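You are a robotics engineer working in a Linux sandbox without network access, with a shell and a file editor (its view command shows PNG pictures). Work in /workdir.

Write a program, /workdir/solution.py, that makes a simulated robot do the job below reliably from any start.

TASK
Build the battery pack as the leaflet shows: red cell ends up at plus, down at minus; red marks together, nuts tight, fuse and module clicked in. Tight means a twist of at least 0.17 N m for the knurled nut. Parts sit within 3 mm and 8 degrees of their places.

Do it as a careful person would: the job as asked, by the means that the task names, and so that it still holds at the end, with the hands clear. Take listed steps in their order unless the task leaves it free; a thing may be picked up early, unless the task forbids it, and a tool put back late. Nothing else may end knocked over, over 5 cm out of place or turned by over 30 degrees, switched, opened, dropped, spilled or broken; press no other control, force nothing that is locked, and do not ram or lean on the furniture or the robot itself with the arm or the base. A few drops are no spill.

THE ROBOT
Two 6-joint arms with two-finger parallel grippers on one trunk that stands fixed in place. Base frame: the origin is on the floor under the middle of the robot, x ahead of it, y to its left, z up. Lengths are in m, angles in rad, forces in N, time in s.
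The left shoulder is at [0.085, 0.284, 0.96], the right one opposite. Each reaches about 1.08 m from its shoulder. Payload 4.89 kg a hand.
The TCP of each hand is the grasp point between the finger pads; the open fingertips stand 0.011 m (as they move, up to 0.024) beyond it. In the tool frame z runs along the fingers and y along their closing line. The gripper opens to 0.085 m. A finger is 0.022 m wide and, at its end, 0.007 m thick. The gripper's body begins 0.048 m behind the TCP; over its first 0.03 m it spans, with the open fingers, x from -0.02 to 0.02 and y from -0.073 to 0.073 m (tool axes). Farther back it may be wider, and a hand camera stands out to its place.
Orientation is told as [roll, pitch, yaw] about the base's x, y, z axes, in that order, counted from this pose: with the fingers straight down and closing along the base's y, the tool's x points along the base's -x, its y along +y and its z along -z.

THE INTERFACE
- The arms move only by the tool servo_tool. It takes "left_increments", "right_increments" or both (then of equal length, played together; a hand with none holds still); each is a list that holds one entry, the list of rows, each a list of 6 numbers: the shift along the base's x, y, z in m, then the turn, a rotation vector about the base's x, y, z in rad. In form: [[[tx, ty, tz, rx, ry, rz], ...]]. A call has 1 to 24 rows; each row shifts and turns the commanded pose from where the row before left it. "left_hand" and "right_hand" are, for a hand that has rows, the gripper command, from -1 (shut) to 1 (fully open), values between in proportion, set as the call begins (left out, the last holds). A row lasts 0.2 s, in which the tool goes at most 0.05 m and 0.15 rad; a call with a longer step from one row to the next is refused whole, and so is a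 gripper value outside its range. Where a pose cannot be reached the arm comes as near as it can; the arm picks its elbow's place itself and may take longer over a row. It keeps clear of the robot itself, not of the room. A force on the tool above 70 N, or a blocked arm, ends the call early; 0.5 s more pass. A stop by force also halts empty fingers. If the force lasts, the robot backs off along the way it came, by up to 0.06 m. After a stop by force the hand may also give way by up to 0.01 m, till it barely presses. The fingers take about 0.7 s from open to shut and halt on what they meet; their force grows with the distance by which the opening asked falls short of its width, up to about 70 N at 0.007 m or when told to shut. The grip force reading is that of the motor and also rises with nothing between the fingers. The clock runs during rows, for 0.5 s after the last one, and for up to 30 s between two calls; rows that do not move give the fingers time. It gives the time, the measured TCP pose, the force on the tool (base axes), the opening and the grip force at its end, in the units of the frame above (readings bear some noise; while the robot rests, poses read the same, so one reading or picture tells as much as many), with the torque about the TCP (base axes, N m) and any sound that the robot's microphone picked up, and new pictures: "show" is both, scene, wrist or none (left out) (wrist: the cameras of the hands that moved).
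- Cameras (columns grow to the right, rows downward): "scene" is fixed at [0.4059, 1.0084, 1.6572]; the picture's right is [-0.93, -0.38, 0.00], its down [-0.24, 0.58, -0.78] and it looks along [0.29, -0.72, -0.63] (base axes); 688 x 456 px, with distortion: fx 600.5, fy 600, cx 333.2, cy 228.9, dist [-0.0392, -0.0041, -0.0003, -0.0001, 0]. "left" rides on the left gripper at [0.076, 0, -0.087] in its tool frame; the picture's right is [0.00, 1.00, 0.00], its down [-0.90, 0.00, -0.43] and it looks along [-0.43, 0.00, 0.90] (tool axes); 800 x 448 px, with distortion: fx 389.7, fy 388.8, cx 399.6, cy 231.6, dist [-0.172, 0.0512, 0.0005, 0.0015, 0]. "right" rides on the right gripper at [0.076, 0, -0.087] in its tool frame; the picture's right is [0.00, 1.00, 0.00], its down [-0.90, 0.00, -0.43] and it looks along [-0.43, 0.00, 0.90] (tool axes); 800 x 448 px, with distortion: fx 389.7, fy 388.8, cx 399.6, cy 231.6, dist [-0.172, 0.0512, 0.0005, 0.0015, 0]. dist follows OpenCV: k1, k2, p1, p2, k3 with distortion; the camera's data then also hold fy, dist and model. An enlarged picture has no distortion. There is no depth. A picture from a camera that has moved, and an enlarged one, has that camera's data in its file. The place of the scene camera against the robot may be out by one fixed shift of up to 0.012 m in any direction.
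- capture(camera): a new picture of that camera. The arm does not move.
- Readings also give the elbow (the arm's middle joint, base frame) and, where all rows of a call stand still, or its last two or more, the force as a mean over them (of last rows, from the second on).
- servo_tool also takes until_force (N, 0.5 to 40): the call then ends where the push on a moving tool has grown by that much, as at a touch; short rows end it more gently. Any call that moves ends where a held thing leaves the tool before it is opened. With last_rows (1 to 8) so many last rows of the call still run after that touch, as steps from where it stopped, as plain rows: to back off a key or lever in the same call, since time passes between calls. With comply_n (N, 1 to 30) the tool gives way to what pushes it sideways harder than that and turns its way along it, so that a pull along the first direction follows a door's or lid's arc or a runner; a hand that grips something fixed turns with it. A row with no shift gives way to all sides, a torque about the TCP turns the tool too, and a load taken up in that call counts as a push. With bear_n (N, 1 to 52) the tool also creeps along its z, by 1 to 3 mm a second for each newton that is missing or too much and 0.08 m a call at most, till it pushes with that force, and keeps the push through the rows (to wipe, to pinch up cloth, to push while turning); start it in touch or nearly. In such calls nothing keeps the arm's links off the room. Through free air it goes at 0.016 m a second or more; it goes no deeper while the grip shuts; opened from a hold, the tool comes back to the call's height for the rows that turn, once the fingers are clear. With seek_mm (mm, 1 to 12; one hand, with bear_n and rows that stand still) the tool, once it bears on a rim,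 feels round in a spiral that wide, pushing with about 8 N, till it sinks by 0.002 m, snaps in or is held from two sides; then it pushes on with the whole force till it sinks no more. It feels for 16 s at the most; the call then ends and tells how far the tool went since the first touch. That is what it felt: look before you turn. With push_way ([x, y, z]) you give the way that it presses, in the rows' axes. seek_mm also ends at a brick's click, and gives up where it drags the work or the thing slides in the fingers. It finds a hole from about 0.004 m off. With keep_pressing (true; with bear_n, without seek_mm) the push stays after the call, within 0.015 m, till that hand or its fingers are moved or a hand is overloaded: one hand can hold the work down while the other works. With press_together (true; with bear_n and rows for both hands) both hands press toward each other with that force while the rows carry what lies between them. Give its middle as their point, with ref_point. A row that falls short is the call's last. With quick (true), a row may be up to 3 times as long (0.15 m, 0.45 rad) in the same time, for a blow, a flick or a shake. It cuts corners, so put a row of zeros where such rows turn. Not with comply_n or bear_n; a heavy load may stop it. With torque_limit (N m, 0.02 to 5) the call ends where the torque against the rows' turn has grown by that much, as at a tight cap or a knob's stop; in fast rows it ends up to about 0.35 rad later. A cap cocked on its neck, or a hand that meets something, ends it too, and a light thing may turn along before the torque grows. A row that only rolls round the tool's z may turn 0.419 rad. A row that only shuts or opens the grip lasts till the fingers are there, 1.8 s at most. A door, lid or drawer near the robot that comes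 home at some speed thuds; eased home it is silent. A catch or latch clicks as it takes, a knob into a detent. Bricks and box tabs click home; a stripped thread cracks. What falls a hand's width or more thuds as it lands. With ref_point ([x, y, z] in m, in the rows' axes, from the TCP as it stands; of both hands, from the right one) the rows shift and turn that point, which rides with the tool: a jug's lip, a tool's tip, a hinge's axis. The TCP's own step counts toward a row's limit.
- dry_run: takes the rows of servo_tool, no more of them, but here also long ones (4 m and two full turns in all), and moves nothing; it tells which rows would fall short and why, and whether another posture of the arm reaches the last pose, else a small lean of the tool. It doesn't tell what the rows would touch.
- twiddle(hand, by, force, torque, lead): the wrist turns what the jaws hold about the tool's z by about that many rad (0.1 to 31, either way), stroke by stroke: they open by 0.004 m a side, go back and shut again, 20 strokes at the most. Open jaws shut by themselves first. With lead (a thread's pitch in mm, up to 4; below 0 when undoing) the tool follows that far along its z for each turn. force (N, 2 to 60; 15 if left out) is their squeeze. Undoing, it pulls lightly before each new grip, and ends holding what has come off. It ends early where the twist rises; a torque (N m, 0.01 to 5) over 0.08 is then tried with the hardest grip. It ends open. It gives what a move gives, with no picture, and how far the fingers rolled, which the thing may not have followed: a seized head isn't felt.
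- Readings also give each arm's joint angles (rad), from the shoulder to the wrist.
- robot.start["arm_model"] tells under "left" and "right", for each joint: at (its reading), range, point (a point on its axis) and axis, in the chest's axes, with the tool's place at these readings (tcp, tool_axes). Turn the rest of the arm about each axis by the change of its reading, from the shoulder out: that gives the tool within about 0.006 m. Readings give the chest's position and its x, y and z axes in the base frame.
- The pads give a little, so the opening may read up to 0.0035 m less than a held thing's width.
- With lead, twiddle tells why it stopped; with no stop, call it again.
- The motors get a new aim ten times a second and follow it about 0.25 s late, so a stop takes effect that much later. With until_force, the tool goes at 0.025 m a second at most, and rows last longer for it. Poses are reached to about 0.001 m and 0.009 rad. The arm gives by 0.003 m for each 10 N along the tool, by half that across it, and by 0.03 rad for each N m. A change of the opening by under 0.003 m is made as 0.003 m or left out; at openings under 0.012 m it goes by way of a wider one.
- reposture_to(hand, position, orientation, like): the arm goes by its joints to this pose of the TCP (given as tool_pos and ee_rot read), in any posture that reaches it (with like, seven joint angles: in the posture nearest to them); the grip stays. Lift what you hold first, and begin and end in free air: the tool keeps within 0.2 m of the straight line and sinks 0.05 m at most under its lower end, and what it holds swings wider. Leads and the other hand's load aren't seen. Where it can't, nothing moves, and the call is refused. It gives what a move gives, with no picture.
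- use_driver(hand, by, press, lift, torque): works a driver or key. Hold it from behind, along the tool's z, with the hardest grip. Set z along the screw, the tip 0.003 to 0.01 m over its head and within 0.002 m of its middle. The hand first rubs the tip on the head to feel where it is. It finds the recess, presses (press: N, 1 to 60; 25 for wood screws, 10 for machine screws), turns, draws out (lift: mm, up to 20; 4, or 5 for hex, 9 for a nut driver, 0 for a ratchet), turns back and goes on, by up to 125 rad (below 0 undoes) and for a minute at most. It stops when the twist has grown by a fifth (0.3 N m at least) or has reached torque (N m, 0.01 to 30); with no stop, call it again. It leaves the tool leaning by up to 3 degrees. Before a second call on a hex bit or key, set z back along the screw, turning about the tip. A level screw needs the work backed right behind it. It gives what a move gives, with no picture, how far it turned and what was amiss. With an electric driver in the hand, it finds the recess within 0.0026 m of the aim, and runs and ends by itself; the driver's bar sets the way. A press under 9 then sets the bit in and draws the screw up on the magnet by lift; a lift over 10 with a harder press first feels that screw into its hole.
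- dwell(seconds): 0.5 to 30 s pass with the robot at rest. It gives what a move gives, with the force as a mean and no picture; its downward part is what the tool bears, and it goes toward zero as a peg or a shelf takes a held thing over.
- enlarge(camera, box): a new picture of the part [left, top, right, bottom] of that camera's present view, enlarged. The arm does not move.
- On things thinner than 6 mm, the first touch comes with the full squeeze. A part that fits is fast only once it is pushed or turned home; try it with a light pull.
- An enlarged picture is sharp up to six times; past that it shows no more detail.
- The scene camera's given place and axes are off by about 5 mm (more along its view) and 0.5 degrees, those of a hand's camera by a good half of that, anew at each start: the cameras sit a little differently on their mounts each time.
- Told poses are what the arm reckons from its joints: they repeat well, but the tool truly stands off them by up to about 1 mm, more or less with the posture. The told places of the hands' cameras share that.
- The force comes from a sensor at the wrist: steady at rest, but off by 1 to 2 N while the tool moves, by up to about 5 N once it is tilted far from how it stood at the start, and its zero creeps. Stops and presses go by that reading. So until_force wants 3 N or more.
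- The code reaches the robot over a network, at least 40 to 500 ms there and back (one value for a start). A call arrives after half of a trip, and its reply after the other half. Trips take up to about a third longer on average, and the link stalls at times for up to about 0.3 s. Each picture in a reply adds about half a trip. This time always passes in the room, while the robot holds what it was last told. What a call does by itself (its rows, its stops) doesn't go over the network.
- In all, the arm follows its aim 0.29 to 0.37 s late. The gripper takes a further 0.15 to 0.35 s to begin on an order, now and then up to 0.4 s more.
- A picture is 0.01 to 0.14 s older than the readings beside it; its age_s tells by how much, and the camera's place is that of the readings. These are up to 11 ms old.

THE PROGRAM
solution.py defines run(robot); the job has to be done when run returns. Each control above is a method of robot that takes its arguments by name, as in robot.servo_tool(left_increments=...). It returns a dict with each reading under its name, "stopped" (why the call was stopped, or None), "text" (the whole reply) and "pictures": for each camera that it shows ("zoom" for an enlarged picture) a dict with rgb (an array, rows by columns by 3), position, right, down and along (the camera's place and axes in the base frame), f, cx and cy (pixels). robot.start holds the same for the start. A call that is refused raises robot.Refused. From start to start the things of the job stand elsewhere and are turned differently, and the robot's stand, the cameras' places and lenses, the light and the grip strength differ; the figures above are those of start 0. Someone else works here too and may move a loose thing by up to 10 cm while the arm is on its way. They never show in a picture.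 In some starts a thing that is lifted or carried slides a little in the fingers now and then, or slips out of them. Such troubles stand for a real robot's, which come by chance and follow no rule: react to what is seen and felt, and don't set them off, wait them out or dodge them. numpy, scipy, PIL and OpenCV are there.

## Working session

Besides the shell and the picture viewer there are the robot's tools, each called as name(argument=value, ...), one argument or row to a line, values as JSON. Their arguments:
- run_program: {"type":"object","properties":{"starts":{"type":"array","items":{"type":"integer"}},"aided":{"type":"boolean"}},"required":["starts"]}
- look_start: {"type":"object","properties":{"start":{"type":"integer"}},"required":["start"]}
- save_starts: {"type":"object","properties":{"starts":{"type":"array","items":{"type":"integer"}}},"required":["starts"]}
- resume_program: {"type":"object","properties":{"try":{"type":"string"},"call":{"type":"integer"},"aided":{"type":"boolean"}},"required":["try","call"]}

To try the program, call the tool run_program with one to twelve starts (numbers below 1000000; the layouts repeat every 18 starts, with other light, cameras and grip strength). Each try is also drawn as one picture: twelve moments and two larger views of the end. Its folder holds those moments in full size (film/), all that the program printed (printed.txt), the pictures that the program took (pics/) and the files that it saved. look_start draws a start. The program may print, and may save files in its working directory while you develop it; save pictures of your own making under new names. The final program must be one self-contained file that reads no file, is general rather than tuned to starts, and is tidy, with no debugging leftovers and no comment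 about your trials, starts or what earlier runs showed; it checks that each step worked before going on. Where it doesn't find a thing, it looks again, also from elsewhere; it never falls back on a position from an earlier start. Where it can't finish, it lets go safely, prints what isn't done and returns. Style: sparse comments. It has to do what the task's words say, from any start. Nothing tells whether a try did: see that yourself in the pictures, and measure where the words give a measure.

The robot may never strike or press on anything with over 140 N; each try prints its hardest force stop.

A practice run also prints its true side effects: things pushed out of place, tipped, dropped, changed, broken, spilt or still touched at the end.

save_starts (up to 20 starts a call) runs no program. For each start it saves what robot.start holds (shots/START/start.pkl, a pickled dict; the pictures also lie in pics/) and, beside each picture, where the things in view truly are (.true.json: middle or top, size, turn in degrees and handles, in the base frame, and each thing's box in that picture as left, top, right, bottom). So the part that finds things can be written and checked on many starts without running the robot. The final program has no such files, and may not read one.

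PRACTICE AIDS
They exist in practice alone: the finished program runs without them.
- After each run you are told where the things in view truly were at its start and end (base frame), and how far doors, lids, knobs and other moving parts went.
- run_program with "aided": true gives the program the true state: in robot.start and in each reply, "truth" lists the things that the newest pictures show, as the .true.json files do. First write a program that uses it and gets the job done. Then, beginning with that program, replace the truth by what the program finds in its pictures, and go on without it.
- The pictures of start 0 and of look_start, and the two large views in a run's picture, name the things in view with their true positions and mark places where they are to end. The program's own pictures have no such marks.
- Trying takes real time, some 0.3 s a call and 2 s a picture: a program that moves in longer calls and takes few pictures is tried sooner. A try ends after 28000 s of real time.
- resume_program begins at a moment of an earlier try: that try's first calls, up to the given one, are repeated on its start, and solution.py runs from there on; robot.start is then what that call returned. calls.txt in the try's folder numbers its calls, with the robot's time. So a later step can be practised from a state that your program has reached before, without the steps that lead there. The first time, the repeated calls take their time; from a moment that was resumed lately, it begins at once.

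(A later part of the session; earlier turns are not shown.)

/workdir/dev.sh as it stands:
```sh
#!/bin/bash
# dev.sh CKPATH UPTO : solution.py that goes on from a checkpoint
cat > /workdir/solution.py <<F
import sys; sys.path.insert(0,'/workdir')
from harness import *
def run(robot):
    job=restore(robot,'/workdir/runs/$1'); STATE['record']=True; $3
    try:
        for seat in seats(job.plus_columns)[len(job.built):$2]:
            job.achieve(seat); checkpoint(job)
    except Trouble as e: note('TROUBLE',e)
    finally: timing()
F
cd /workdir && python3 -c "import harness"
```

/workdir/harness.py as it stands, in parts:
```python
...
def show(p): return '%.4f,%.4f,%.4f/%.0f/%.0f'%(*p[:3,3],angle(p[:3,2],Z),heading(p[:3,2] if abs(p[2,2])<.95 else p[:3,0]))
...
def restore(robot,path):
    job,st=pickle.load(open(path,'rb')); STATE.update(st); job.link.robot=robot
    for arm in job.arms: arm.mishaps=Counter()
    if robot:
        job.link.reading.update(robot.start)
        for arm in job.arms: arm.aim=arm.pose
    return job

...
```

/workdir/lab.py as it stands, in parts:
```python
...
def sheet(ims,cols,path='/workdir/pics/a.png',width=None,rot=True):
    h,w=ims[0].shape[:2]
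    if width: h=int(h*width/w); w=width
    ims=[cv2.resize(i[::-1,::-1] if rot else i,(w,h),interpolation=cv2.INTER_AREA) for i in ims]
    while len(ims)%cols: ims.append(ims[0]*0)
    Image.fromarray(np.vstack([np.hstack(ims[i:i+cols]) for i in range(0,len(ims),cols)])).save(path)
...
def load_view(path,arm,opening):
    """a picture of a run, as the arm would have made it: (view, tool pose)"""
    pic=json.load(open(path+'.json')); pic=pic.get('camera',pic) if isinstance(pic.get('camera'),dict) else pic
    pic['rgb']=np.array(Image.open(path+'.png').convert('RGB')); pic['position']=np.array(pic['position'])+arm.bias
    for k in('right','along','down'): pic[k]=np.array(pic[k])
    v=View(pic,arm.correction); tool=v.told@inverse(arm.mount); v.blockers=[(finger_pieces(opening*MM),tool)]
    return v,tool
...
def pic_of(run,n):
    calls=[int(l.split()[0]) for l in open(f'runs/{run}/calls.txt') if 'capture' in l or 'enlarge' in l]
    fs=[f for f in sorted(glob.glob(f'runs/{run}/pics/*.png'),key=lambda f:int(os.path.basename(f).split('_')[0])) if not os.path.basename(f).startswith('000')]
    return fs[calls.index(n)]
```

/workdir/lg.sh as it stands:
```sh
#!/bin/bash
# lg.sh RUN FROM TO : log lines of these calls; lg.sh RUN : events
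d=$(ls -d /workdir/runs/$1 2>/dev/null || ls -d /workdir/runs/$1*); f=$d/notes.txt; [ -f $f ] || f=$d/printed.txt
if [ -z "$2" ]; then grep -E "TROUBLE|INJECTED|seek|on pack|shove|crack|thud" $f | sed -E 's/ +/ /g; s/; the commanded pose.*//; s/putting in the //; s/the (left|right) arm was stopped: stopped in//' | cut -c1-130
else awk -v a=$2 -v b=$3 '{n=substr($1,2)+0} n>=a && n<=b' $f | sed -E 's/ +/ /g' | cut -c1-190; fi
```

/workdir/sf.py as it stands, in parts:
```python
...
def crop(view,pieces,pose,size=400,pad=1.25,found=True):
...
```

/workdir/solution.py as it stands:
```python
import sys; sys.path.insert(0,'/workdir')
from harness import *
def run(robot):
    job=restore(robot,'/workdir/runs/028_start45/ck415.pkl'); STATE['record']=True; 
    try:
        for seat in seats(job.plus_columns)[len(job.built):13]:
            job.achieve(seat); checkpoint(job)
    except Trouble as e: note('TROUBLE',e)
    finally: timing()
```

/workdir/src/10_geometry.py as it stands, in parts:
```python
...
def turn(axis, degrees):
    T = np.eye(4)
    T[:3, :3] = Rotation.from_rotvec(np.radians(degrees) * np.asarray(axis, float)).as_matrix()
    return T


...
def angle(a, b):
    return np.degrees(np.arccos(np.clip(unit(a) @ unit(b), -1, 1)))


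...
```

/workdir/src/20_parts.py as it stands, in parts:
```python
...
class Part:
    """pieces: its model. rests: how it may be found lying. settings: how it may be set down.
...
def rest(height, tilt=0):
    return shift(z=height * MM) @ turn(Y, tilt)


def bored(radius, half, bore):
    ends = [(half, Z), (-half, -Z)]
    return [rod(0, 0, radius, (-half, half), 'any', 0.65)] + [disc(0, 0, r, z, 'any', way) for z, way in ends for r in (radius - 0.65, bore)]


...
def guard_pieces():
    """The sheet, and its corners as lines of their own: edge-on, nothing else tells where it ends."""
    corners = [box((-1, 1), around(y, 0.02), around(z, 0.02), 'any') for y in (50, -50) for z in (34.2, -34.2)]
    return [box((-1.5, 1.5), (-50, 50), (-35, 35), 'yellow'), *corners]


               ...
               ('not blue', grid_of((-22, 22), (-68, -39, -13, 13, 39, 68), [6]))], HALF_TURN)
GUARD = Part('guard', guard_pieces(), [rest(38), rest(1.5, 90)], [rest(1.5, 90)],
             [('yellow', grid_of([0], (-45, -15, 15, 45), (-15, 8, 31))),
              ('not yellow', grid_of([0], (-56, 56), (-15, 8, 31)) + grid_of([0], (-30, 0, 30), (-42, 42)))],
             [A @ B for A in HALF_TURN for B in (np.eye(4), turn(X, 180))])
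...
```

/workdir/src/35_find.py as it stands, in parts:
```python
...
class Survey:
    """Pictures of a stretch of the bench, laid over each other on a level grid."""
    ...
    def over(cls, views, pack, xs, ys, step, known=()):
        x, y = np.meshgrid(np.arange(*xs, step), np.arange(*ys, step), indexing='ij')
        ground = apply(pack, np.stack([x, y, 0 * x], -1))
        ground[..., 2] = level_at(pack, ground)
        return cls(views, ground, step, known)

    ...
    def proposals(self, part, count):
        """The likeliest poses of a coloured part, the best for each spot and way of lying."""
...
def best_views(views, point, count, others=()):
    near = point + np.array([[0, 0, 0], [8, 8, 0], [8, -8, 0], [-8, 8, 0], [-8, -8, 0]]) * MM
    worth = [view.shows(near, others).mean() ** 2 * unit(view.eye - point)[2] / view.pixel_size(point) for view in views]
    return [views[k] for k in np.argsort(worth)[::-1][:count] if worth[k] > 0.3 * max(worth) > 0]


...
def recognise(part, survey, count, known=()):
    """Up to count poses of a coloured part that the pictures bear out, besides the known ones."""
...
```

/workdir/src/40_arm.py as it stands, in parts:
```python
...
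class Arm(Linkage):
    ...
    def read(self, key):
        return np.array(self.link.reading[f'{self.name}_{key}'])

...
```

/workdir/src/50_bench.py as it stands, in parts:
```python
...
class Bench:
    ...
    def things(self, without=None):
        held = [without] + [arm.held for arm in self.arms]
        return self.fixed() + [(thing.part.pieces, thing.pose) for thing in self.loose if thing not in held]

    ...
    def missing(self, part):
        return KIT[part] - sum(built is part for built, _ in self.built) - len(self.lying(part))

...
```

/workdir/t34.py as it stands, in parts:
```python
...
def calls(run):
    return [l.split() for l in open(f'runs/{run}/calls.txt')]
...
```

View /workdir/pics/a.png

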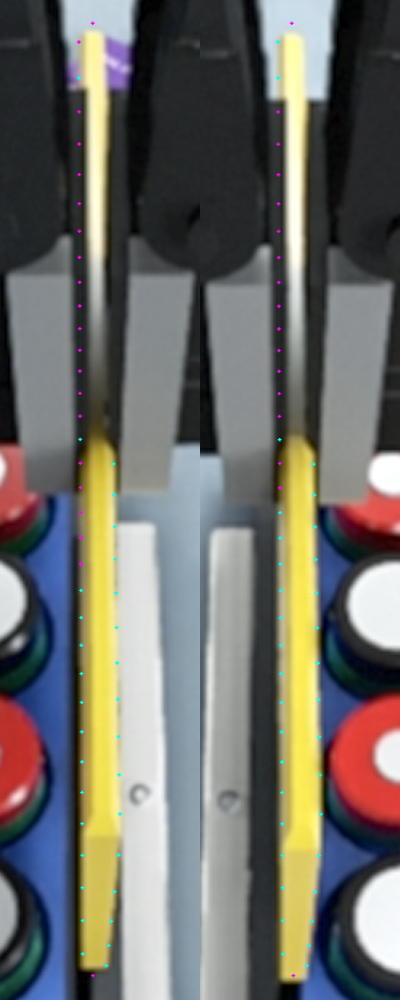

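resume_program(
  try="028_start45",
  call=415,
)

```text
start 45: the program ran to its end; ended at 997 s after 55 calls; force stops 0; side effects: none; picture: runs/030_start45/film.png
truly, at the start (base frame, m): battery cell middle [0.65, 0.29, 0.785], turned -115.0 degrees; battery cell middle [0.65, 0.235, 0.785], turned -90.0 degrees; battery cell middle [0.65, 0.18, 0.785], turned -65.0 degrees; battery cell middle [0.618, 0.028, 0.785], turned 158.0 degrees; battery cell middle [0.71, 0.29, 0.785], turned -90.0 degrees; battery cell middle [0.71, 0.235, 0.785], turned -65.0 degrees; battery cell middle [0.71, 0.18, 0.785], turned -115.0 degrees; battery cell middle [0.702, 0.085, 0.785], turned -45.0 degrees; nylon sleeve middle [0.807, 0.277, 0.763], turned 59.0 degrees; side guard middle [0.861, -0.195, 0.788], turned -90.0 degrees; nylon sleeve middle [0.697, 0.337, 0.763], turned -147.0 degrees; side guard middle [0.861, -0.325, 0.788], turned -90.0 degrees; cell spacer middle [0.785, -0.26, 0.768], turned -90.0 degrees; contact plate middle [0.668, -0.26, 0.768], turned -90.0 degrees; knurled nut middle [0.607, 0.237, 0.756], turned 159.0 degrees; knurled nut middle [0.779, 0.346, 0.756], turned -70.0 degrees
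truly, at the end (base frame, m): battery cell middle [0.759, -0.069, 0.789], turned -87.0 degrees; battery cell middle [0.759, 0.009, 0.789], turned 44.0 degrees; battery cell middle [0.758, -0.043, 0.789], turned -124.0 degrees; battery cell middle [0.802, -0.068, 0.789], turned 67.0 degrees; battery cell middle [0.803, -0.017, 0.789], turned 180.0 degrees; battery cell middle [0.758, -0.017, 0.789], turned 170.0 degrees; battery cell middle [0.803, 0.009, 0.789], turned -175.0 degrees; battery cell middle [0.803, -0.043, 0.789], turned -1.0 degrees; nylon sleeve middle [0.781, -0.098, 0.791], turned 58.0 degrees; side guard middle [0.741, -0.03, 0.789], turned -90.0 degrees; nylon sleeve middle [0.781, 0.038, 0.791], turned -147.0 degrees; side guard middle [0.821, -0.029, 0.789], turned 90.0 degrees; cell spacer middle [0.78, -0.03, 0.814], turned -90.0 degrees; contact plate middle [0.668, -0.26, 0.768], turned -90.0 degrees; knurled nut middle [0.607, 0.237, 0.756], turned 159.0 degrees; knurled nut middle [0.779, 0.346, 0.756], turned -70.0 degrees
```

```bash
cd /workdir && ./lg.sh 030_start45 0 999 | grep -v bear; ./lg.sh 028_start45 610 660
```

```text
[415 892s] plan guard at x 40 0.8613,-0.3247,0.7874/1/0 1.29 ((right 0 17 0.00) (right 0 9 13.60)) False
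[417 898s] confirm guard 0.73 [ 0.8 0.5 0. -4.3 -1.5 -0.2]
[420 905s] closed 3.20 75.8 [-4.1 0. 0.7]
[424 913s] regard 0.60 [ 0. -1.2 0. 7. 0. -0. ]
[424 913s] pack 0.59 [ 0.5 -0.1 -0. -0. -0. -1.2]
[426 918s] face on 0.6795,0.0036,0.9695/155/-15 -4.37
[427 922s] pack 0.70 [ 0.4 0.6 -0.1 -0. -0.1 -1.3]
[427 922s] face 0.72 [ 0. 0.7 0.8 -1.8 -0. 0. ]
[432 930s] regard 0.70 [ 0. 0.4 0. -0.2 -0. -0.5]
[432 930s] pack 0.54 [ 0.1 0. -0. -0.1 0. -2.6]
[435 934s] aligned [ 0.3 0.2 0. -6.8 0.5 -0.1]
[436 936s] sunk 13.60 [ 0.3 -0.3 13.5 6.8 1.5 0.1] [-1.2 0.2 0.7] [-0.7 -1.1 0.3]
[439 939s] pack 0.56 [ 0.2 -0.1 -0.1 0. -0. -0.3]
[439 939s] seated 0.75 [ -0.2 -0. -0.8 -1.9 -24.6 0.7]
[442 946s] press touch [ 0.3 0.1 -0.2 -0. -4. -1.8] [-0.7 0. 5. ]
[444 950s] pressed [ 0.7 0.1 -0.4 2. -7. -1.8]
[445 951s] CHECKPOINT 
[445 951s] plan guard at x -40 0.8618,-0.1957,0.7865/1/-180 1.22 ((right 0 17 0.00) (right 0 9 13.60)) False
[447 953s] confirm guard 0.69 [ 1.7 0.5 -0. 8.3 -3.5 7.8]
[450 960s] closed 3.20 76.5 [-6. -0.6 1.7]
[453 964s] regard 0.69 [ 0. -1.3 0. -17.7 0.1 5.5]
[453 964s] pack 0.55 [ 0.4 0.1 0.1 0. 0. -1.4]
[455 969s] face on 0.5950,0.0159,1.0075/155/-15 -4.19
[456 973s] pack 0.60 [ 0.9 0.4 0. 0.1 -0. -1.8]
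[456 973s] face 0.70 [ 0. 0. 1.9 -7.3 0. 0.2]
[459 978s] regard 0.65 [ 0. 0.2 -0. 0.4 -0. 0.2]
[459 978s] pack 0.57 [ 0.2 0. 0.1 0. -0. -2.8]
[460 980s] aligned [ 0.1 0.1 -0.7 0.9 -5.3 1.7]
[461 981s] sunk 13.60 [ 0. -0.4 13.3 -1.9 3.3 0.3] [ 0. -0.2 0.8] [ 0.6 -1.1 0.6]
[464 984s] pack 0.50 [-0.1 -0.1 0. -0. -0. -0. ]
[464 984s] seated 0.78 [ 0. -0.1 -1.8 11.8 1.9 -1.2]
[467 992s] press touch [-0.1 -0.2 0.3 4. 4. 5.2] [-0.9 -0.6 1.8]
[469 995s] pressed [ 1.2 -0.3 -0.1 3. 0. 5.2]
[470 996s] CHECKPOINT 
[470 996s] REAL {'servo_tool': [45, 107, 105], 'capture': [8, 5, 0], 'enlarge': [2, 1, 0]} cpu 8
[612 1227s] regard 0.62 [ -4.2 -0.9 -3.3 -1.4 137.3 -0.5]
[612 1227s] pack 0.54 [ 0.4 -0.1 -0. -0. 0. -0.6]
[615 1234s] TROUBLE putting in the guard at x -40 the guard met something on its way down
[622 1249s] pack 0.63 [ 0.4 0.1 0. 0. -0. -0.6]
[622 1249s] seated 0.00 [0. 0. 4.4 0. 0. 0. ]
[624 1254s] pack 0.69 [ 0.7 -0.1 0.1 -0. 0.1 -1.6]
[624 1254s] seated 0.00 [-0. 0. -1.2 -0.1 -0.2 0. ]
[627 1262s] pack 0.63 [ 0.7 0.4 0.1 0. 0. -0.6]
[627 1262s] seated 0.00 [ 0. 0. 11.6 0. 0. 0. ]
[629 1268s] pack 0.62 [ 0.4 -0. 0. 0. -0. -0.3]
[629 1268s] seated 0.00 [-0. 0. 6.7 6.4 0. -0. ]
[651 1297s] spot nut 0.76 0.6071,0.2369,0.7551/2/-0
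[651 1297s] spot nut 0.80 0.7792,0.3455,0.7546/2/0
[651 1297s] survey ((plate 0.6685,-0.2603,0.7572/0/-0) (guard 0.7807,-0.3138,0.7554/99/-90) (fuse 0.6882,-0.1290,0.7540/90/-154) (module 0.8242,0.1654,0.7551/90/55) (nut 0.6071,0.2369,0.7551
[651 1297s] plan guard at x -40 0.7807,-0.3138,0.7554/99/-90 16.99 ((right 0 74 1.10) (right 0 84 0.00)) 0.9107,-0.0900,0.7509/90/120
[653 1311s] confirm guard 0.69 [ 0.4 0.1 -0.1 -2.9 4.8 0.8]
[656 1317s] closed 62.00 1.7 [-1.6 -1.5 5.8]
[656 1317s] TROUBLE putting in the guard at x -40 the fingers missed the guard
[660 1324s] pack 0.61 [ 0.4 0.3 0. 0. -0. -0.4]
[660 1324s] seated 0.00 [0. 0. 3.6 0. 0. 0. ]
```

```bash
cd /workdir && ./dev.sh 028_start45/ck440.pkl 13 "job.surveyed=False; STATE['calls']=629"
```

```text
(no output)
```

resume_program(
  try="028_start45",
  call=629,
)

```text
start 45: the program ran to its end; ended at 1358 s after 49 calls; force stops 0; side effects: none; picture: runs/031_start45/film.png
truly, at the start (base frame, m): battery cell middle [0.65, 0.29, 0.785], turned -115.0 degrees; battery cell middle [0.65, 0.235, 0.785], turned -90.0 degrees; battery cell middle [0.65, 0.18, 0.785], turned -65.0 degrees; battery cell middle [0.618, 0.028, 0.785], turned 158.0 degrees; battery cell middle [0.71, 0.29, 0.785], turned -90.0 degrees; battery cell middle [0.71, 0.235, 0.785], turned -65.0 degrees; battery cell middle [0.71, 0.18, 0.785], turned -115.0 degrees; battery cell middle [0.702, 0.085, 0.785], turned -45.0 degrees; nylon sleeve middle [0.807, 0.277, 0.763], turned 59.0 degrees; side guard middle [0.861, -0.195, 0.788], turned -90.0 degrees; nylon sleeve middle [0.697, 0.337, 0.763], turned -147.0 degrees; side guard middle [0.861, -0.325, 0.788], turned -90.0 degrees; cell spacer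 middle [0.785, -0.26, 0.768], turned -90.0 degrees; contact plate middle [0.668, -0.26, 0.768], turned -90.0 degrees; knurled nut middle [0.607, 0.237, 0.756], turned 159.0 degrees; knurled nut middle [0.779, 0.346, 0.756], turned -70.0 degrees
truly, at the end (base frame, m): battery cell middle [0.759, -0.069, 0.789], turned -87.0 degrees; battery cell middle [0.759, 0.009, 0.789], turned 44.0 degrees; battery cell middle [0.758, -0.043, 0.789], turned -124.0 degrees; battery cell middle [0.802, -0.068, 0.789], turned 67.0 degrees; battery cell middle [0.803, -0.017, 0.789], turned -180.0 degrees; battery cell middle [0.759, -0.016, 0.789], turned 169.0 degrees; battery cell middle [0.803, 0.009, 0.789], turned -175.0 degrees; battery cell middle [0.803, -0.043, 0.789], turned -1.0 degrees; nylon sleeve middle [0.781, -0.098, 0.791], turned 58.0 degrees; side guard middle [0.74, -0.029, 0.789], turned -90.0 degrees; nylon sleeve middle [0.781, 0.038, 0.791], turned -147.0 degrees; side guard middle [0.821, -0.03, 0.789], turned 90.0 degrees; cell spacer middle [0.78, -0.03, 0.814], turned -90.0 degrees; contact plate middle [0.668, -0.26, 0.768], turned -90.0 degrees; knurled nut middle [0.607, 0.237, 0.756], turned 159.0 degrees; knurled nut middle [0.779, 0.346, 0.756], turned -70.0 degrees
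```

```bash
cd /workdir && ./lg.sh 031_start45 0 9999 | grep -v bear | head -90
```

```text
[651 1301s] spot nut 0.79 0.6072,0.2369,0.7552/1/0
[651 1301s] spot nut 0.80 0.7791,0.3456,0.7549/2/-0
[651 1301s] survey ((plate 0.6687,-0.2604,0.7571/0/-0) (guard 0.7814,-0.3498,0.7826/0/90) (fuse 0.6884,-0.1290,0.7537/90/-154) (module 0.8240,0.1656,0.7557/90/55) (nut 0.6072,0.2369,0.7552/1
[651 1301s] plan guard at x -40 0.7814,-0.3498,0.7846/0/90 1.03 ((right 0 17 0.00) (right 0 9 13.60)) False
[653 1311s] confirm guard 0.51 [-0.4 0.7 -0. 0.9 0.6 0. ]
[656 1317s] closed 2.70 76.1 [-0.6 -0.4 0.8]
[659 1323s] regard 0.65 [ 0. -1.1 0. -1.2 0. 5.3]
[659 1323s] pack 0.54 [ 0.5 -0.1 0. 0. 0. -0.5]
[661 1328s] face on 0.5946,0.0156,1.0075/155/-15 -4.11
[662 1332s] pack 0.54 [ 1.3 0.7 -0. 0. 0. -0.9]
[662 1332s] face 0.74 [-0. -1.1 0.5 -3.9 0. 0. ]
[665 1336s] regard 0.65 [ 0. -0.3 0. -0.5 -0. -0.2]
[665 1336s] pack 0.49 [ 0.5 -0.2 0. 0. 0. -1.4]
[668 1341s] aligned [-0.7 -0.4 0.8 1.3 -0. -5.7]
[669 1342s] sunk 13.60 [ 0.4 0.3 14.1 -1.3 0. 5.7] [-0.4 0. 1. ] [ 0.3 -0.5 0. ]
[672 1345s] pack 0.50 [ 0.4 -0.3 0.1 -0. 0. -0. ]
[672 1345s] seated 0.81 [ 0. -0. -0.8 -0.1 4.3 -1. ]
[675 1353s] press touch [ 0.6 -0.1 -0. 0. 0. -3.8] [-0.8 -0.5 2.5]
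[677 1356s] pressed [ 1.3 -0. -0.2 2. -3. -4.8]
[678 1358s] CHECKPOINT 
[678 1358s] REAL {'servo_tool': [34, 66, 416], 'capture': [14, 9, 0], 'enlarge': [1, 1, 0]} cpu 14
```

```bash
cd /workdir && ./dev.sh 028_start45/ck415.pkl 13 "inject({11:(.2,.26),12:(.13,.16)},1)"
```

```text
(no output)
```

resume_program(
  try="028_start45",
  call=415,
)

```text
start 45: the program ran to its end; ended at 1879 s after 476 calls; force stops 0; side effects: none; picture: runs/032_start45/film.png
truly, at the start (base frame, m): battery cell middle [0.65, 0.29, 0.785], turned -115.0 degrees; battery cell middle [0.65, 0.235, 0.785], turned -90.0 degrees; battery cell middle [0.65, 0.18, 0.785], turned -65.0 degrees; battery cell middle [0.618, 0.028, 0.785], turned 158.0 degrees; battery cell middle [0.71, 0.29, 0.785], turned -90.0 degrees; battery cell middle [0.71, 0.235, 0.785], turned -65.0 degrees; battery cell middle [0.71, 0.18, 0.785], turned -115.0 degrees; battery cell middle [0.702, 0.085, 0.785], turned -45.0 degrees; nylon sleeve middle [0.807, 0.277, 0.763], turned 59.0 degrees; side guard middle [0.861, -0.195, 0.788], turned -90.0 degrees; nylon sleeve middle [0.697, 0.337, 0.763], turned -147.0 degrees; side guard middle [0.861, -0.325, 0.788], turned -90.0 degrees; cell spacer middle [0.785, -0.26, 0.768], turned -90.0 degrees; contact plate middle [0.668, -0.26, 0.768], turned -90.0 degrees; knurled nut middle [0.607, 0.237, 0.756], turned 159.0 degrees; knurled nut middle [0.779, 0.346, 0.756], turned -70.0 degrees
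truly, at the end (base frame, m): battery cell middle [0.758, -0.069, 0.789], turned -87.0 degrees; battery cell middle [0.758, 0.009, 0.789], turned 44.0 degrees; battery cell middle [0.758, -0.043, 0.789], turned -124.0 degrees; battery cell middle [0.802, -0.069, 0.789], turned 67.0 degrees; battery cell middle [0.802, -0.017, 0.789], turned -180.0 degrees; battery cell middle [0.758, -0.017, 0.789], turned 170.0 degrees; battery cell middle [0.802, 0.009, 0.789], turned -175.0 degrees; battery cell middle [0.802, -0.043, 0.789], turned 0.0 degrees; nylon sleeve middle [0.78, -0.098, 0.791], turned 59.0 degrees; side guard middle [0.82, -0.03, 0.789], turned -90.0 degrees; nylon sleeve middle [0.78, 0.038, 0.791], turned -147.0 degrees; side guard middle [0.733, 0.078, 0.768], turned -143.0 degrees; cell spacer middle [0.78, -0.031, 0.814], turned -90.0 degrees; contact plate middle [0.667, -0.26, 0.768], turned -90.0 degrees; knurled nut middle [0.607, 0.237, 0.756], turned 159.0 degrees; knurled nut middle [0.779, 0.346, 0.756], turned -70.0 degrees
While putting in the guard at x 40: injected.
While putting in the guard at x -40: no guard was found.
While putting in the guard at x -40: injected.
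While putting in the guard at x -40: the guard lies where no hand can take it.
While putting in the guard at x -40: the guard lies where no hand can take it.
While putting in the guard at x -40: the fingers missed the guard.
While putting in the guard at x -40: the guard lies where no hand can take it.
While putting in the guard at x -40: the fingers missed the guard.
While putting in the guard at x -40: the guard lies where no hand can take it.
While putting in the guard at x -40: the guard lies where no hand can take it.
While putting in the guard at x -40: the guard lies where no hand can take it.
```

```bash
cd /workdir && ./lg.sh 032_start45 0 9999 | grep -v -E "bear|pack 0|spot|seated 0.00" | head -110
```

```text
[415 892s] plan guard at x 40 0.8613,-0.3247,0.7874/1/0 1.29 ((right 0 17 0.00) (right 0 9 13.60)) False
[417 898s] confirm guard 0.76 [ 0.9 0.9 -0.1 10.8 -6.5 0.2]
[420 904s] closed 3.20 75.8 [-4.4 -0.3 0.8]
[422 908s] INJECTED drop guard at x 40 0.0841,-0.2171,0.1121/2/-133
[424 910s] TROUBLE putting in the guard at x 40 injected
[463 988s] on pack guard 0 False
[463 988s] survey ((plate 0.6687,-0.2603,0.7575/0/0) (guard 0.8568,-0.1940,0.7905/6/-1) (fuse 0.6878,-0.1287,0.7540/90/-152) (module 0.8238,0.1658,0.7552/90/55) (nut 0.6072,0.2369,0.7551/2/-
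[492 1040s] on pack guard 0 False
[492 1040s] survey ((plate 0.6686,-0.2604,0.7573/0/0) (guard 0.8571,-0.1946,0.7894/7/0) (fuse 0.6878,-0.1288,0.7542/90/-152) (module 0.8243,0.1655,0.7552/90/56) (nut 0.6072,0.2368,0.7552/1/0
[492 1040s] plan guard at x 40 0.8571,-0.1946,0.7894/7/0 1.68 ((right 15 17 0.00) (right 15 9 12.60)) False
[495 1048s] confirm guard 0.50 [ 2.5 -3.3 -0.2 -8.5 -0.2 -12.8]
[498 1054s] closed 3.20 75.8 [-3.9 -1.4 1.8]
[501 1058s] regard 0.69 [ 0. -1. 0. -7.2 -0. 0.9]
[503 1063s] face on 0.6750,-0.0290,0.9694/155/0 -4.61
[504 1067s] face 0.73 [ 0. 2.9 -0.2 15.8 -0.1 0. ]
[509 1075s] regard 0.81 [ 0. 0.2 0. 0.7 0. -0.8]
[512 1079s] aligned [-0.1 0.1 -0.3 3.2 1.9 -7.9]
[513 1080s] sunk 12.60 [-0.3 -0.2 12.3 -3.2 -1.9 7.9] [-1.5 -0.4 1.3] [ 0.2 -1.7 -0.4]
[516 1084s] seated 0.62 [ 0. -0. -1.4 6.3 4.6 0.9]
[519 1091s] press touch [-0.2 0.2 0.3 4. -5. -3.8] [-1.2 0. 3.7]
[521 1094s] pressed [ 0.3 0.2 -0.2 5. -10. -3.8]
[522 1096s] CHECKPOINT 
[522 1096s] TROUBLE putting in the guard at x -40 no guard was found
[551 1155s] on pack guard 0 False
[551 1155s] survey ((plate 0.6677,-0.2604,0.7571/0/-0) (fuse 0.6875,-0.1285,0.7539/90/-151) (module 0.8240,0.1654,0.7554/90/55) (nut 0.6070,0.2370,0.7550/1/0) (nut 0.7792,0.3455,0.7549/3/-0)
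[573 1186s] survey ((plate 0.6677,-0.2604,0.7573/0/-0) (guard 0.8715,-0.2499,0.7638/99/-124) (fuse 0.6876,-0.1289,0.7537/90/-152) (module 0.8242,0.1657,0.7555/90/55) (nut 0.6070,0.2369,0.754
[573 1186s] plan guard at x -40 0.8715,-0.2499,0.7638/99/-124 5.59 ((right 0 84 0.00) (left 0 9 13.60)) False
[575 1206s] confirm guard 0.55 [-0.4 0.1 -0. 4.7 -6.1 -5.3]
[578 1213s] closed 68.40 45.4 [ 2.1 4.3 15.1]
[580 1214s] regard 0.61 [ -0. 0.7 0. -80.5 0.1 -0.8]
[584 1227s] handover 0.85 [ 0.5 -0.5 1. -14.8 13.2 -13.2]
[587 1234s] closed 3.20 76.0 [-1.8 -0.1 4.6]
[592 1244s] INJECTED drop guard at x -40 -0.0388,0.0993,0.1461/46/88
[593 1246s] SOUND {'heard': 'thud'}
[594 1247s] TROUBLE putting in the guard at x -40 injected
[603 1267s] seated 0.28 [ 0. 0. -1.5 -0.5 5.2 1.4]
[605 1270s] seated 0.09 [-0. 0. 17.3 -1.7 -0. -0. ]
[626 1296s] survey ((plate 0.6674,-0.2605,0.7569/0/-0) (guard 0.7134,0.0357,0.7498/83/43) (fuse 0.6873,-0.1288,0.7538/90/-151) (module 0.8238,0.1654,0.7556/90/55) (nut 0.6069,0.2367,0.7545/1
[626 1296s] TROUBLE putting in the guard at x -40 the guard lies where no hand can take it
[630 1317s] seated 0.25 [ 0. 0. -1.4 0.3 3.5 0.4]
[635 1331s] seated 0.09 [-0. 0. 17.5 -0.8 -0.8 0.1]
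[657 1360s] survey ((plate 0.6679,-0.2602,0.7571/0/-0) (guard 0.7233,0.0609,0.7558/99/133) (fuse 0.6875,-0.1286,0.7543/90/-151) (module 0.8240,0.1654,0.7555/90/55) (nut 0.6070,0.2366,0.7553/
[657 1360s] TROUBLE putting in the guard at x -40 the guard lies where no hand can take it
[661 1387s] seated 0.25 [ 0. 0. -1.4 -0. 3.4 0.1]
[666 1402s] seated 0.08 [ 0. 0. 17.7 -1.1 0.3 0.1]
[688 1431s] survey ((plate 0.6680,-0.2603,0.7568/0/-0) (guard 0.7076,0.0812,0.7828/19/-38) (fuse 0.6878,-0.1289,0.7537/90/-154) (module 0.8239,0.1654,0.7559/90/56) (nut 0.6070,0.2369,0.7553/
[688 1431s] shove 0.7076,0.0812,0.7843/19/-38 left 0.6165,0.0281,0.7759/180/120 0.6772,0.0631,0.7759/180/120
[690 1452s] confirm guard 0.45 [-0.6 0.6 -0. 5.4 3.2 -8.6]
[693 1462s] shoved [0.2 0.5 0.1 1.5 5.5 0.2] [-1.1 -0.7 1. ]
[717 1491s] survey ((plate 0.6680,-0.2606,0.7570/0/-0) (guard 0.7401,0.0804,0.7461/82/137) (fuse 0.6872,-0.1288,0.7536/90/-151) (module 0.8240,0.1653,0.7551/90/55) (nut 0.6072,0.2368,0.7547/
[717 1491s] plan guard at x -40 0.7401,0.0804,0.7564/82/137 31.42 ((left 45 77 0.00) (right 0 84 0.00)) 0.9107,-0.0500,0.7509/90/120
[719 1512s] confirm guard 0.67 [-0.1 -1.1 -0. -0.6 0.7 -2.6]
[721 1517s] touched [ 0.3 0. -2.1 -1.2 1.1 3.9]
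[722 1519s] pinched [ 0.3 -0.3 0.2 -1.2 1.1 3.9] 66.80 [-1.3 -1.9 3.2]
[723 1520s] closed 62.00 0.5 [-0.7 -1.1 6. ]
[723 1520s] TROUBLE putting in the guard at x -40 the fingers missed the guard
[730 1535s] seated 0.25 [ 0. 0. -1.4 -1.9 4.2 0.9]
[735 1549s] seated 0.11 [-0. 0. 22.4 -0.9 -0.8 -0.2]
[757 1578s] survey ((plate 0.6678,-0.2604,0.7570/0/-0) (guard 0.7353,0.0763,0.7512/90/128) (fuse 0.6873,-0.1287,0.7540/90/-152) (module 0.8239,0.1655,0.7554/90/56) (nut 0.6071,0.2367,0.7551/
[757 1578s] TROUBLE putting in the guard at x -40 the guard lies where no hand can take it
[761 1603s] seated 0.24 [ 0. 0. -1.3 -0.4 2.8 0.1]
[766 1618s] seated 0.11 [-0. 0. 22.3 0.3 -0.4 -0.1]
[788 1650s] survey ((plate 0.6679,-0.2605,0.7573/0/-0) (guard 0.7378,0.0775,0.7508/90/132) (fuse 0.6877,-0.1290,0.7536/90/-153) (module 0.8238,0.1654,0.7555/90/55) (nut 0.6072,0.2368,0.7546/
[788 1650s] plan guard at x -40 0.7378,0.0775,0.7510/90/132 30.88 ((left 45 74 0.00) (right 0 84 0.00)) 0.9107,-0.0500,0.7509/90/-60
[790 1672s] confirm guard 0.69 [ -1.8 -0. 0. 0.3 1.9 -22.4]
[792 1678s] touched [ 0.2 0.6 -1.2 0.9 -1.1 2.4]
[793 1680s] pinched [ 0.1 0.5 0.2 0.9 -1.1 2.4] 66.80 [-1.1 -1.8 2.1]
[794 1681s] closed 62.00 0.3 [-1.2 -1.3 5.3]
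[794 1681s] TROUBLE putting in the guard at x -40 the fingers missed the guard
[828 1740s] survey ((plate 0.6679,-0.2605,0.7572/0/-0) (guard 0.7349,0.0732,0.7512/90/127) (fuse 0.6870,-0.1288,0.7541/90/-151) (module 0.8239,0.1652,0.7553/90/55) (nut 0.6072,0.2370,0.7546/
[828 1740s] TROUBLE putting in the guard at x -40 the guard lies where no hand can take it
[832 1767s] seated 0.24 [ 0. 0. -1.6 -1.2 7.4 0.1]
[838 1783s] seated 0.13 [ 0. 0. 19.4 -0.6 0.7 -0.2]
[860 1813s] survey ((plate 0.6679,-0.2602,0.7569/0/-0) (guard 0.7369,0.0746,0.7507/90/128) (fuse 0.6875,-0.1287,0.7537/90/-152) (module 0.8238,0.1657,0.7552/90/56) (nut 0.6069,0.2367,0.7549/
[860 1813s] TROUBLE putting in the guard at x -40 the guard lies where no hand can take it
[864 1836s] seated 0.25 [ 0. 0. -1.4 -1.6 5.3 0.2]
[869 1851s] seated 0.15 [ 0. 0. 19.2 -0.1 0.2 0. ]
[891 1879s] survey ((plate 0.6678,-0.2604,0.7572/0/-0) (guard 0.7364,0.0764,0.7605/108/127) (fuse 0.6875,-0.1285,0.7538/90/-152) (module 0.8240,0.1656,0.7553/90/55) (nut 0.6071,0.2368,0.7548
[891 1879s] TROUBLE putting in the guard at x -40 the guard lies where no hand can take it
[891 1879s] TROUBLE Gave up putting in the guard at x -40.
[891 1879s] REAL {'servo_tool': [289, 544, 988], 'capture': [141, 86, 0], 'enlarge': [46, 26, 0]} cpu 248
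```

```bash
cd /workdir && cat t47.py; python3 t47.py 032_start45 611 613 615 617 719 790
```

```text
from lab import *
run=sys.argv[1]; ims=[]
for n in sys.argv[2:]:
    im=np.array(Image.open(pic_of(run,int(n))).convert('RGB')); ims.append(im)
sheet(ims,2,width=800)Traceback (most recent call last):
  File "/workdir/t47.py", line 4, in <module>
    im=np.array(Image.open(pic_of(run,int(n))).convert('RGB')); ims.append(im)
                           ~~~~~~^^^^^^^^^^^^
  File "/workdir/lab.py", line 95, in pic_of
    return fs[calls.index(n)]
           ~~^^^^^^^^^^^^^^^^
IndexError: list index out of range
```

View /workdir/pics/a.png

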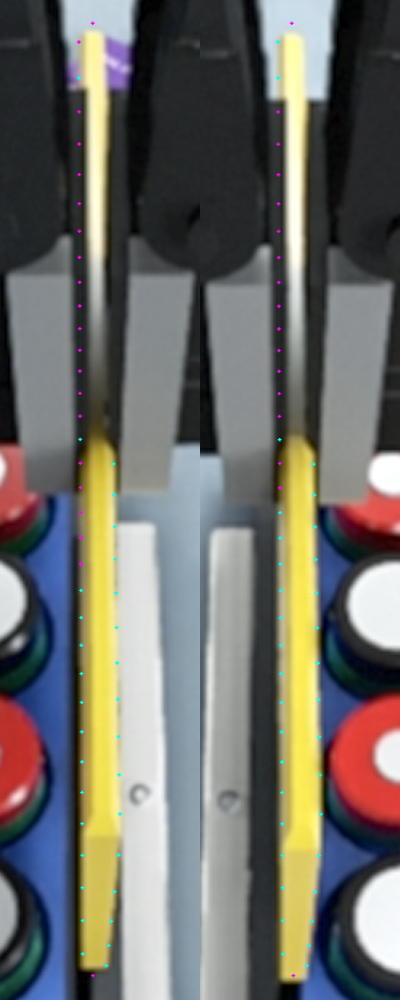

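```bash
cd /workdir && ls runs/032_start45/pics | sort -n | head -8; ls runs/032_start45/pics/*.png | wc -l; grep -c -E "capture|enlarge" runs/032_start45/calls.txt; head -3 runs/032_start45/calls.txt; python3 - <<'E'
s=open('lab.py').read()
s=s.replace("    return fs[calls.index(n)]","    return fs[calls.index(n)-len(calls)]")
open('lab.py','w').write(s)
E
awk '$1>=604 && $1<=626' runs/032_start45/calls.txt | grep capture | awk '{printf $1" "}'; python3 t47.py 032_start45 612 614 616 618 719 790
```

```text
466_right.json
466_right.png
468_right.json
468_right.png
478_zoom.json
478_zoom.png
480_zoom.json
480_zoom.png
188
293
1 2.9 s servo_tool
2 5.7 s servo_tool
3 5.8 s capture
607 609 611 613 615 617 620 622 624 626 Traceback (most recent call last):
  File "/workdir/t47.py", line 4, in <module>
    im=np.array(Image.open(pic_of(run,int(n))).convert('RGB')); ims.append(im)
                           ~~~~~~^^^^^^^^^^^^
  File "/workdir/lab.py", line 95, in pic_of
    return fs[calls.index(n)-len(calls)]
              ~~~~~~~~~~~^^^
ValueError: 612 is not in list
```

```bash
cd /workdir && python3 t47.py 032_start45 611 613 615 617 719 790
```

```text
(no output)
```

View /workdir/pics/a.png

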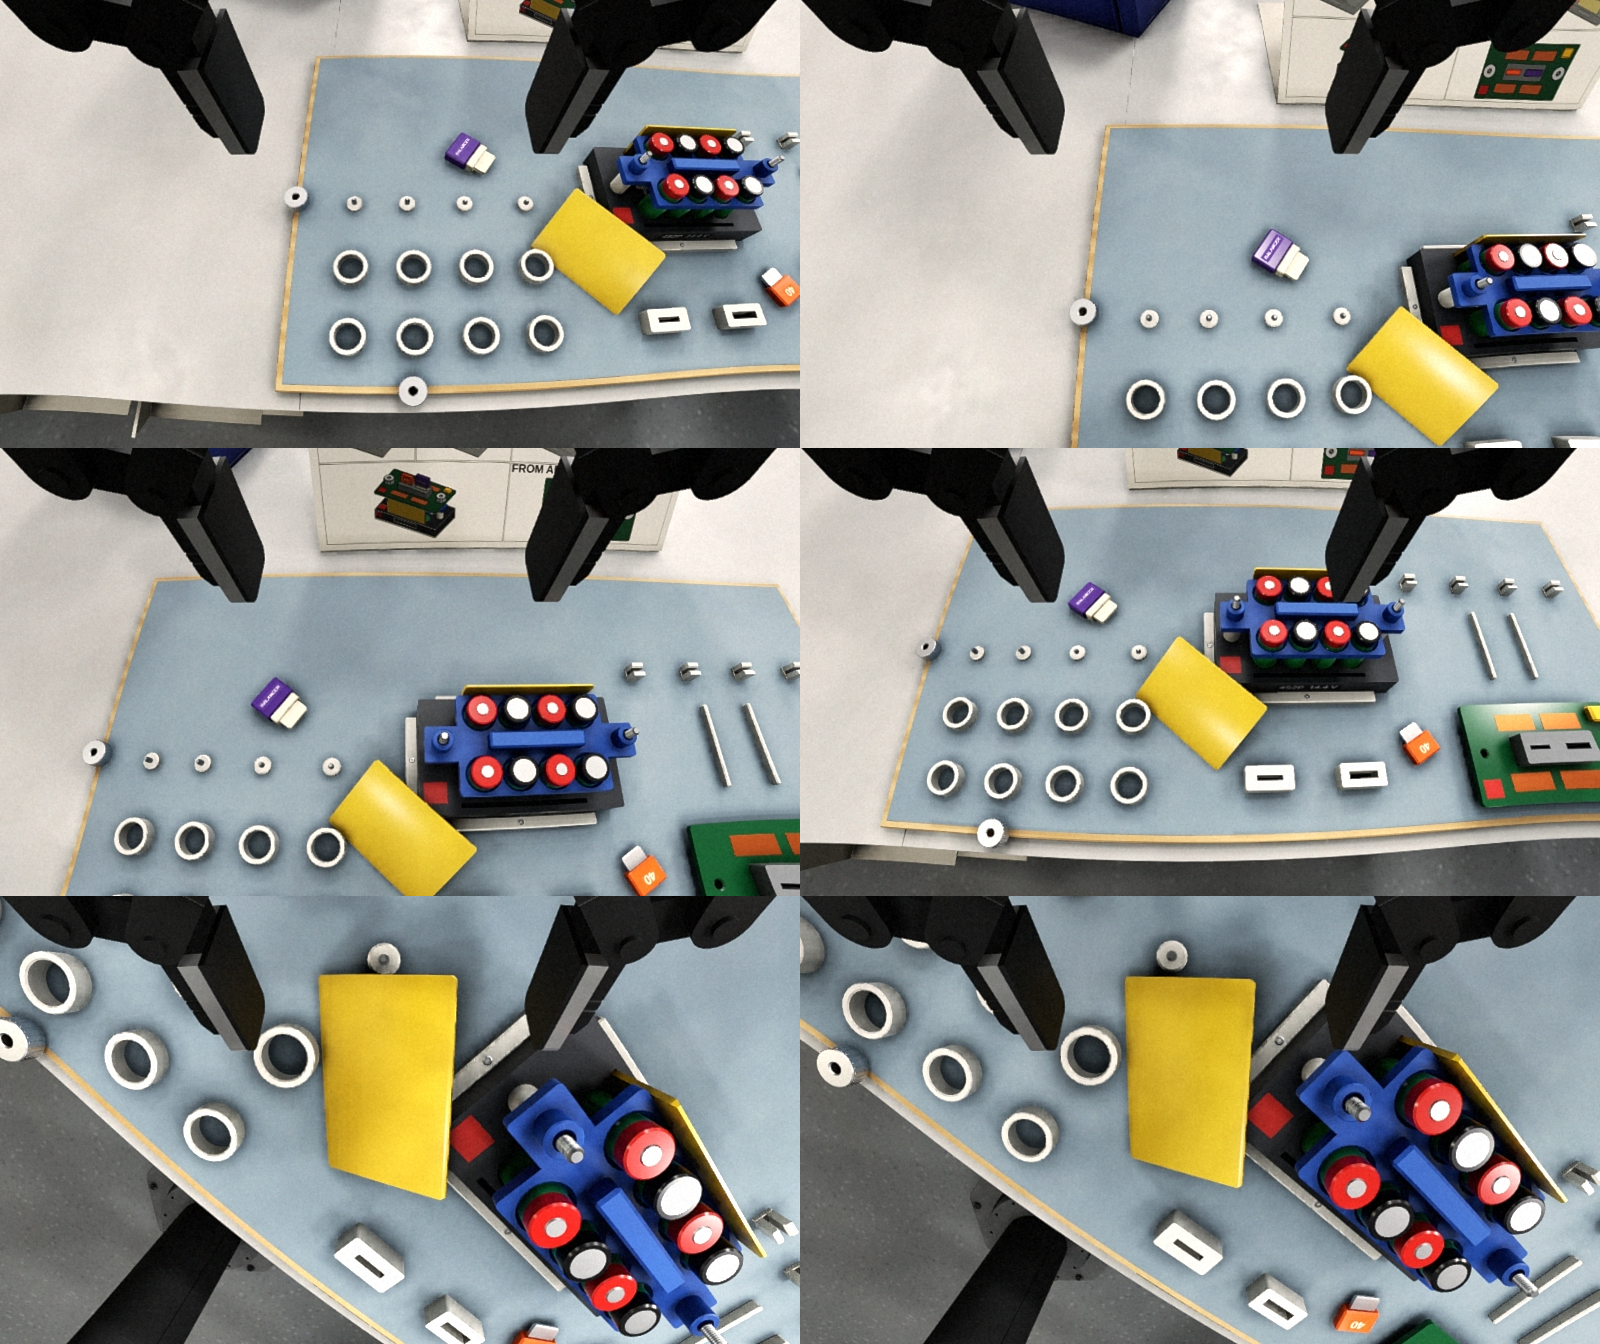

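```bash
cd /workdir && python3 - <<'E'
def sub(p,a,b):
    s=open(p).read(); assert s.count(a)==1,(p,a,s.count(a)); open(p,'w').write(s.replace(a,b))
sub('src/20_parts.py','''GUARD = Part('guard', guard_pieces(), [rest(38), rest(1.5, 90)], [rest(1.5, 90)],''','''GUARD = Part('guard', guard_pieces(), [rest(38), rest(1.5, 90), *leaning(35, (15, 30, 45, 60, 75)), *leaning(50, (15, 30), turn(X, 90))],
             [rest(1.5, 90)],''')
sub('src/20_parts.py','''def bored(radius''','''def leaning(half, slopes, about=np.eye(4)):
    """The rests of a sheet with one edge on the ground."""
    return [rest(half * np.sin(np.radians(slope)) + 1.5, 90 - slope) @ about for slope in slopes]


def bored(radius''')
E
cat > t51.py <<'E'
from lab import *
import sf
R=sys.argv[1]; job=restore(None,sys.argv[2]); ims=[]
calls=[int(l.split()[0]) for l in open(f'runs/{R}/calls.txt') if 'capture' in l]
for end in map(int,sys.argv[3:]):
    views=[]
    for n in calls[calls.index(end)-9:calls.index(end)+1]:
        f=pic_of(R,n)[:-4]; views.append(load_view(f,job.arms['right' in f],85)[0])
    t=time.time(); S=Survey.over(views,job.pack,*AREA); job.loose=[]
    pr=S.proposals(GUARD,5); t1=time.time()-t
    print([(round(float(s),2),show(p),round(angle(p[:3,0],Z))) for s,p in pr[:4]],len(pr))
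    r=recognise(GUARD,S,job.missing(GUARD),job.things())
    print(end,[(round(float(w),2),show(p),round(angle(p[:3,0],Z))) for w,p in r],round(t1,1),round(time.time()-t,1))
    for w,p in r: ims.append(sf.crop(best_views(views,p[:3,3],1)[0],GUARD.pieces,p,400))
sheet(ims,min(len(ims),4))
E
ls runs/032_start45/ck*; python3 t51.py 032_start45 runs/032_start45/ck522.pkl 551 573 626 657 688 717 757 891
```

```text
runs/032_start45/ck522.pklTraceback (most recent call last):
  File "/workdir/t51.py", line 7, in <module>
    for n in calls[calls.index(end)-9:calls.index(end)+1]:
                   ~~~~~~~~~~~^^^^^
ValueError: 551 is not in list
```

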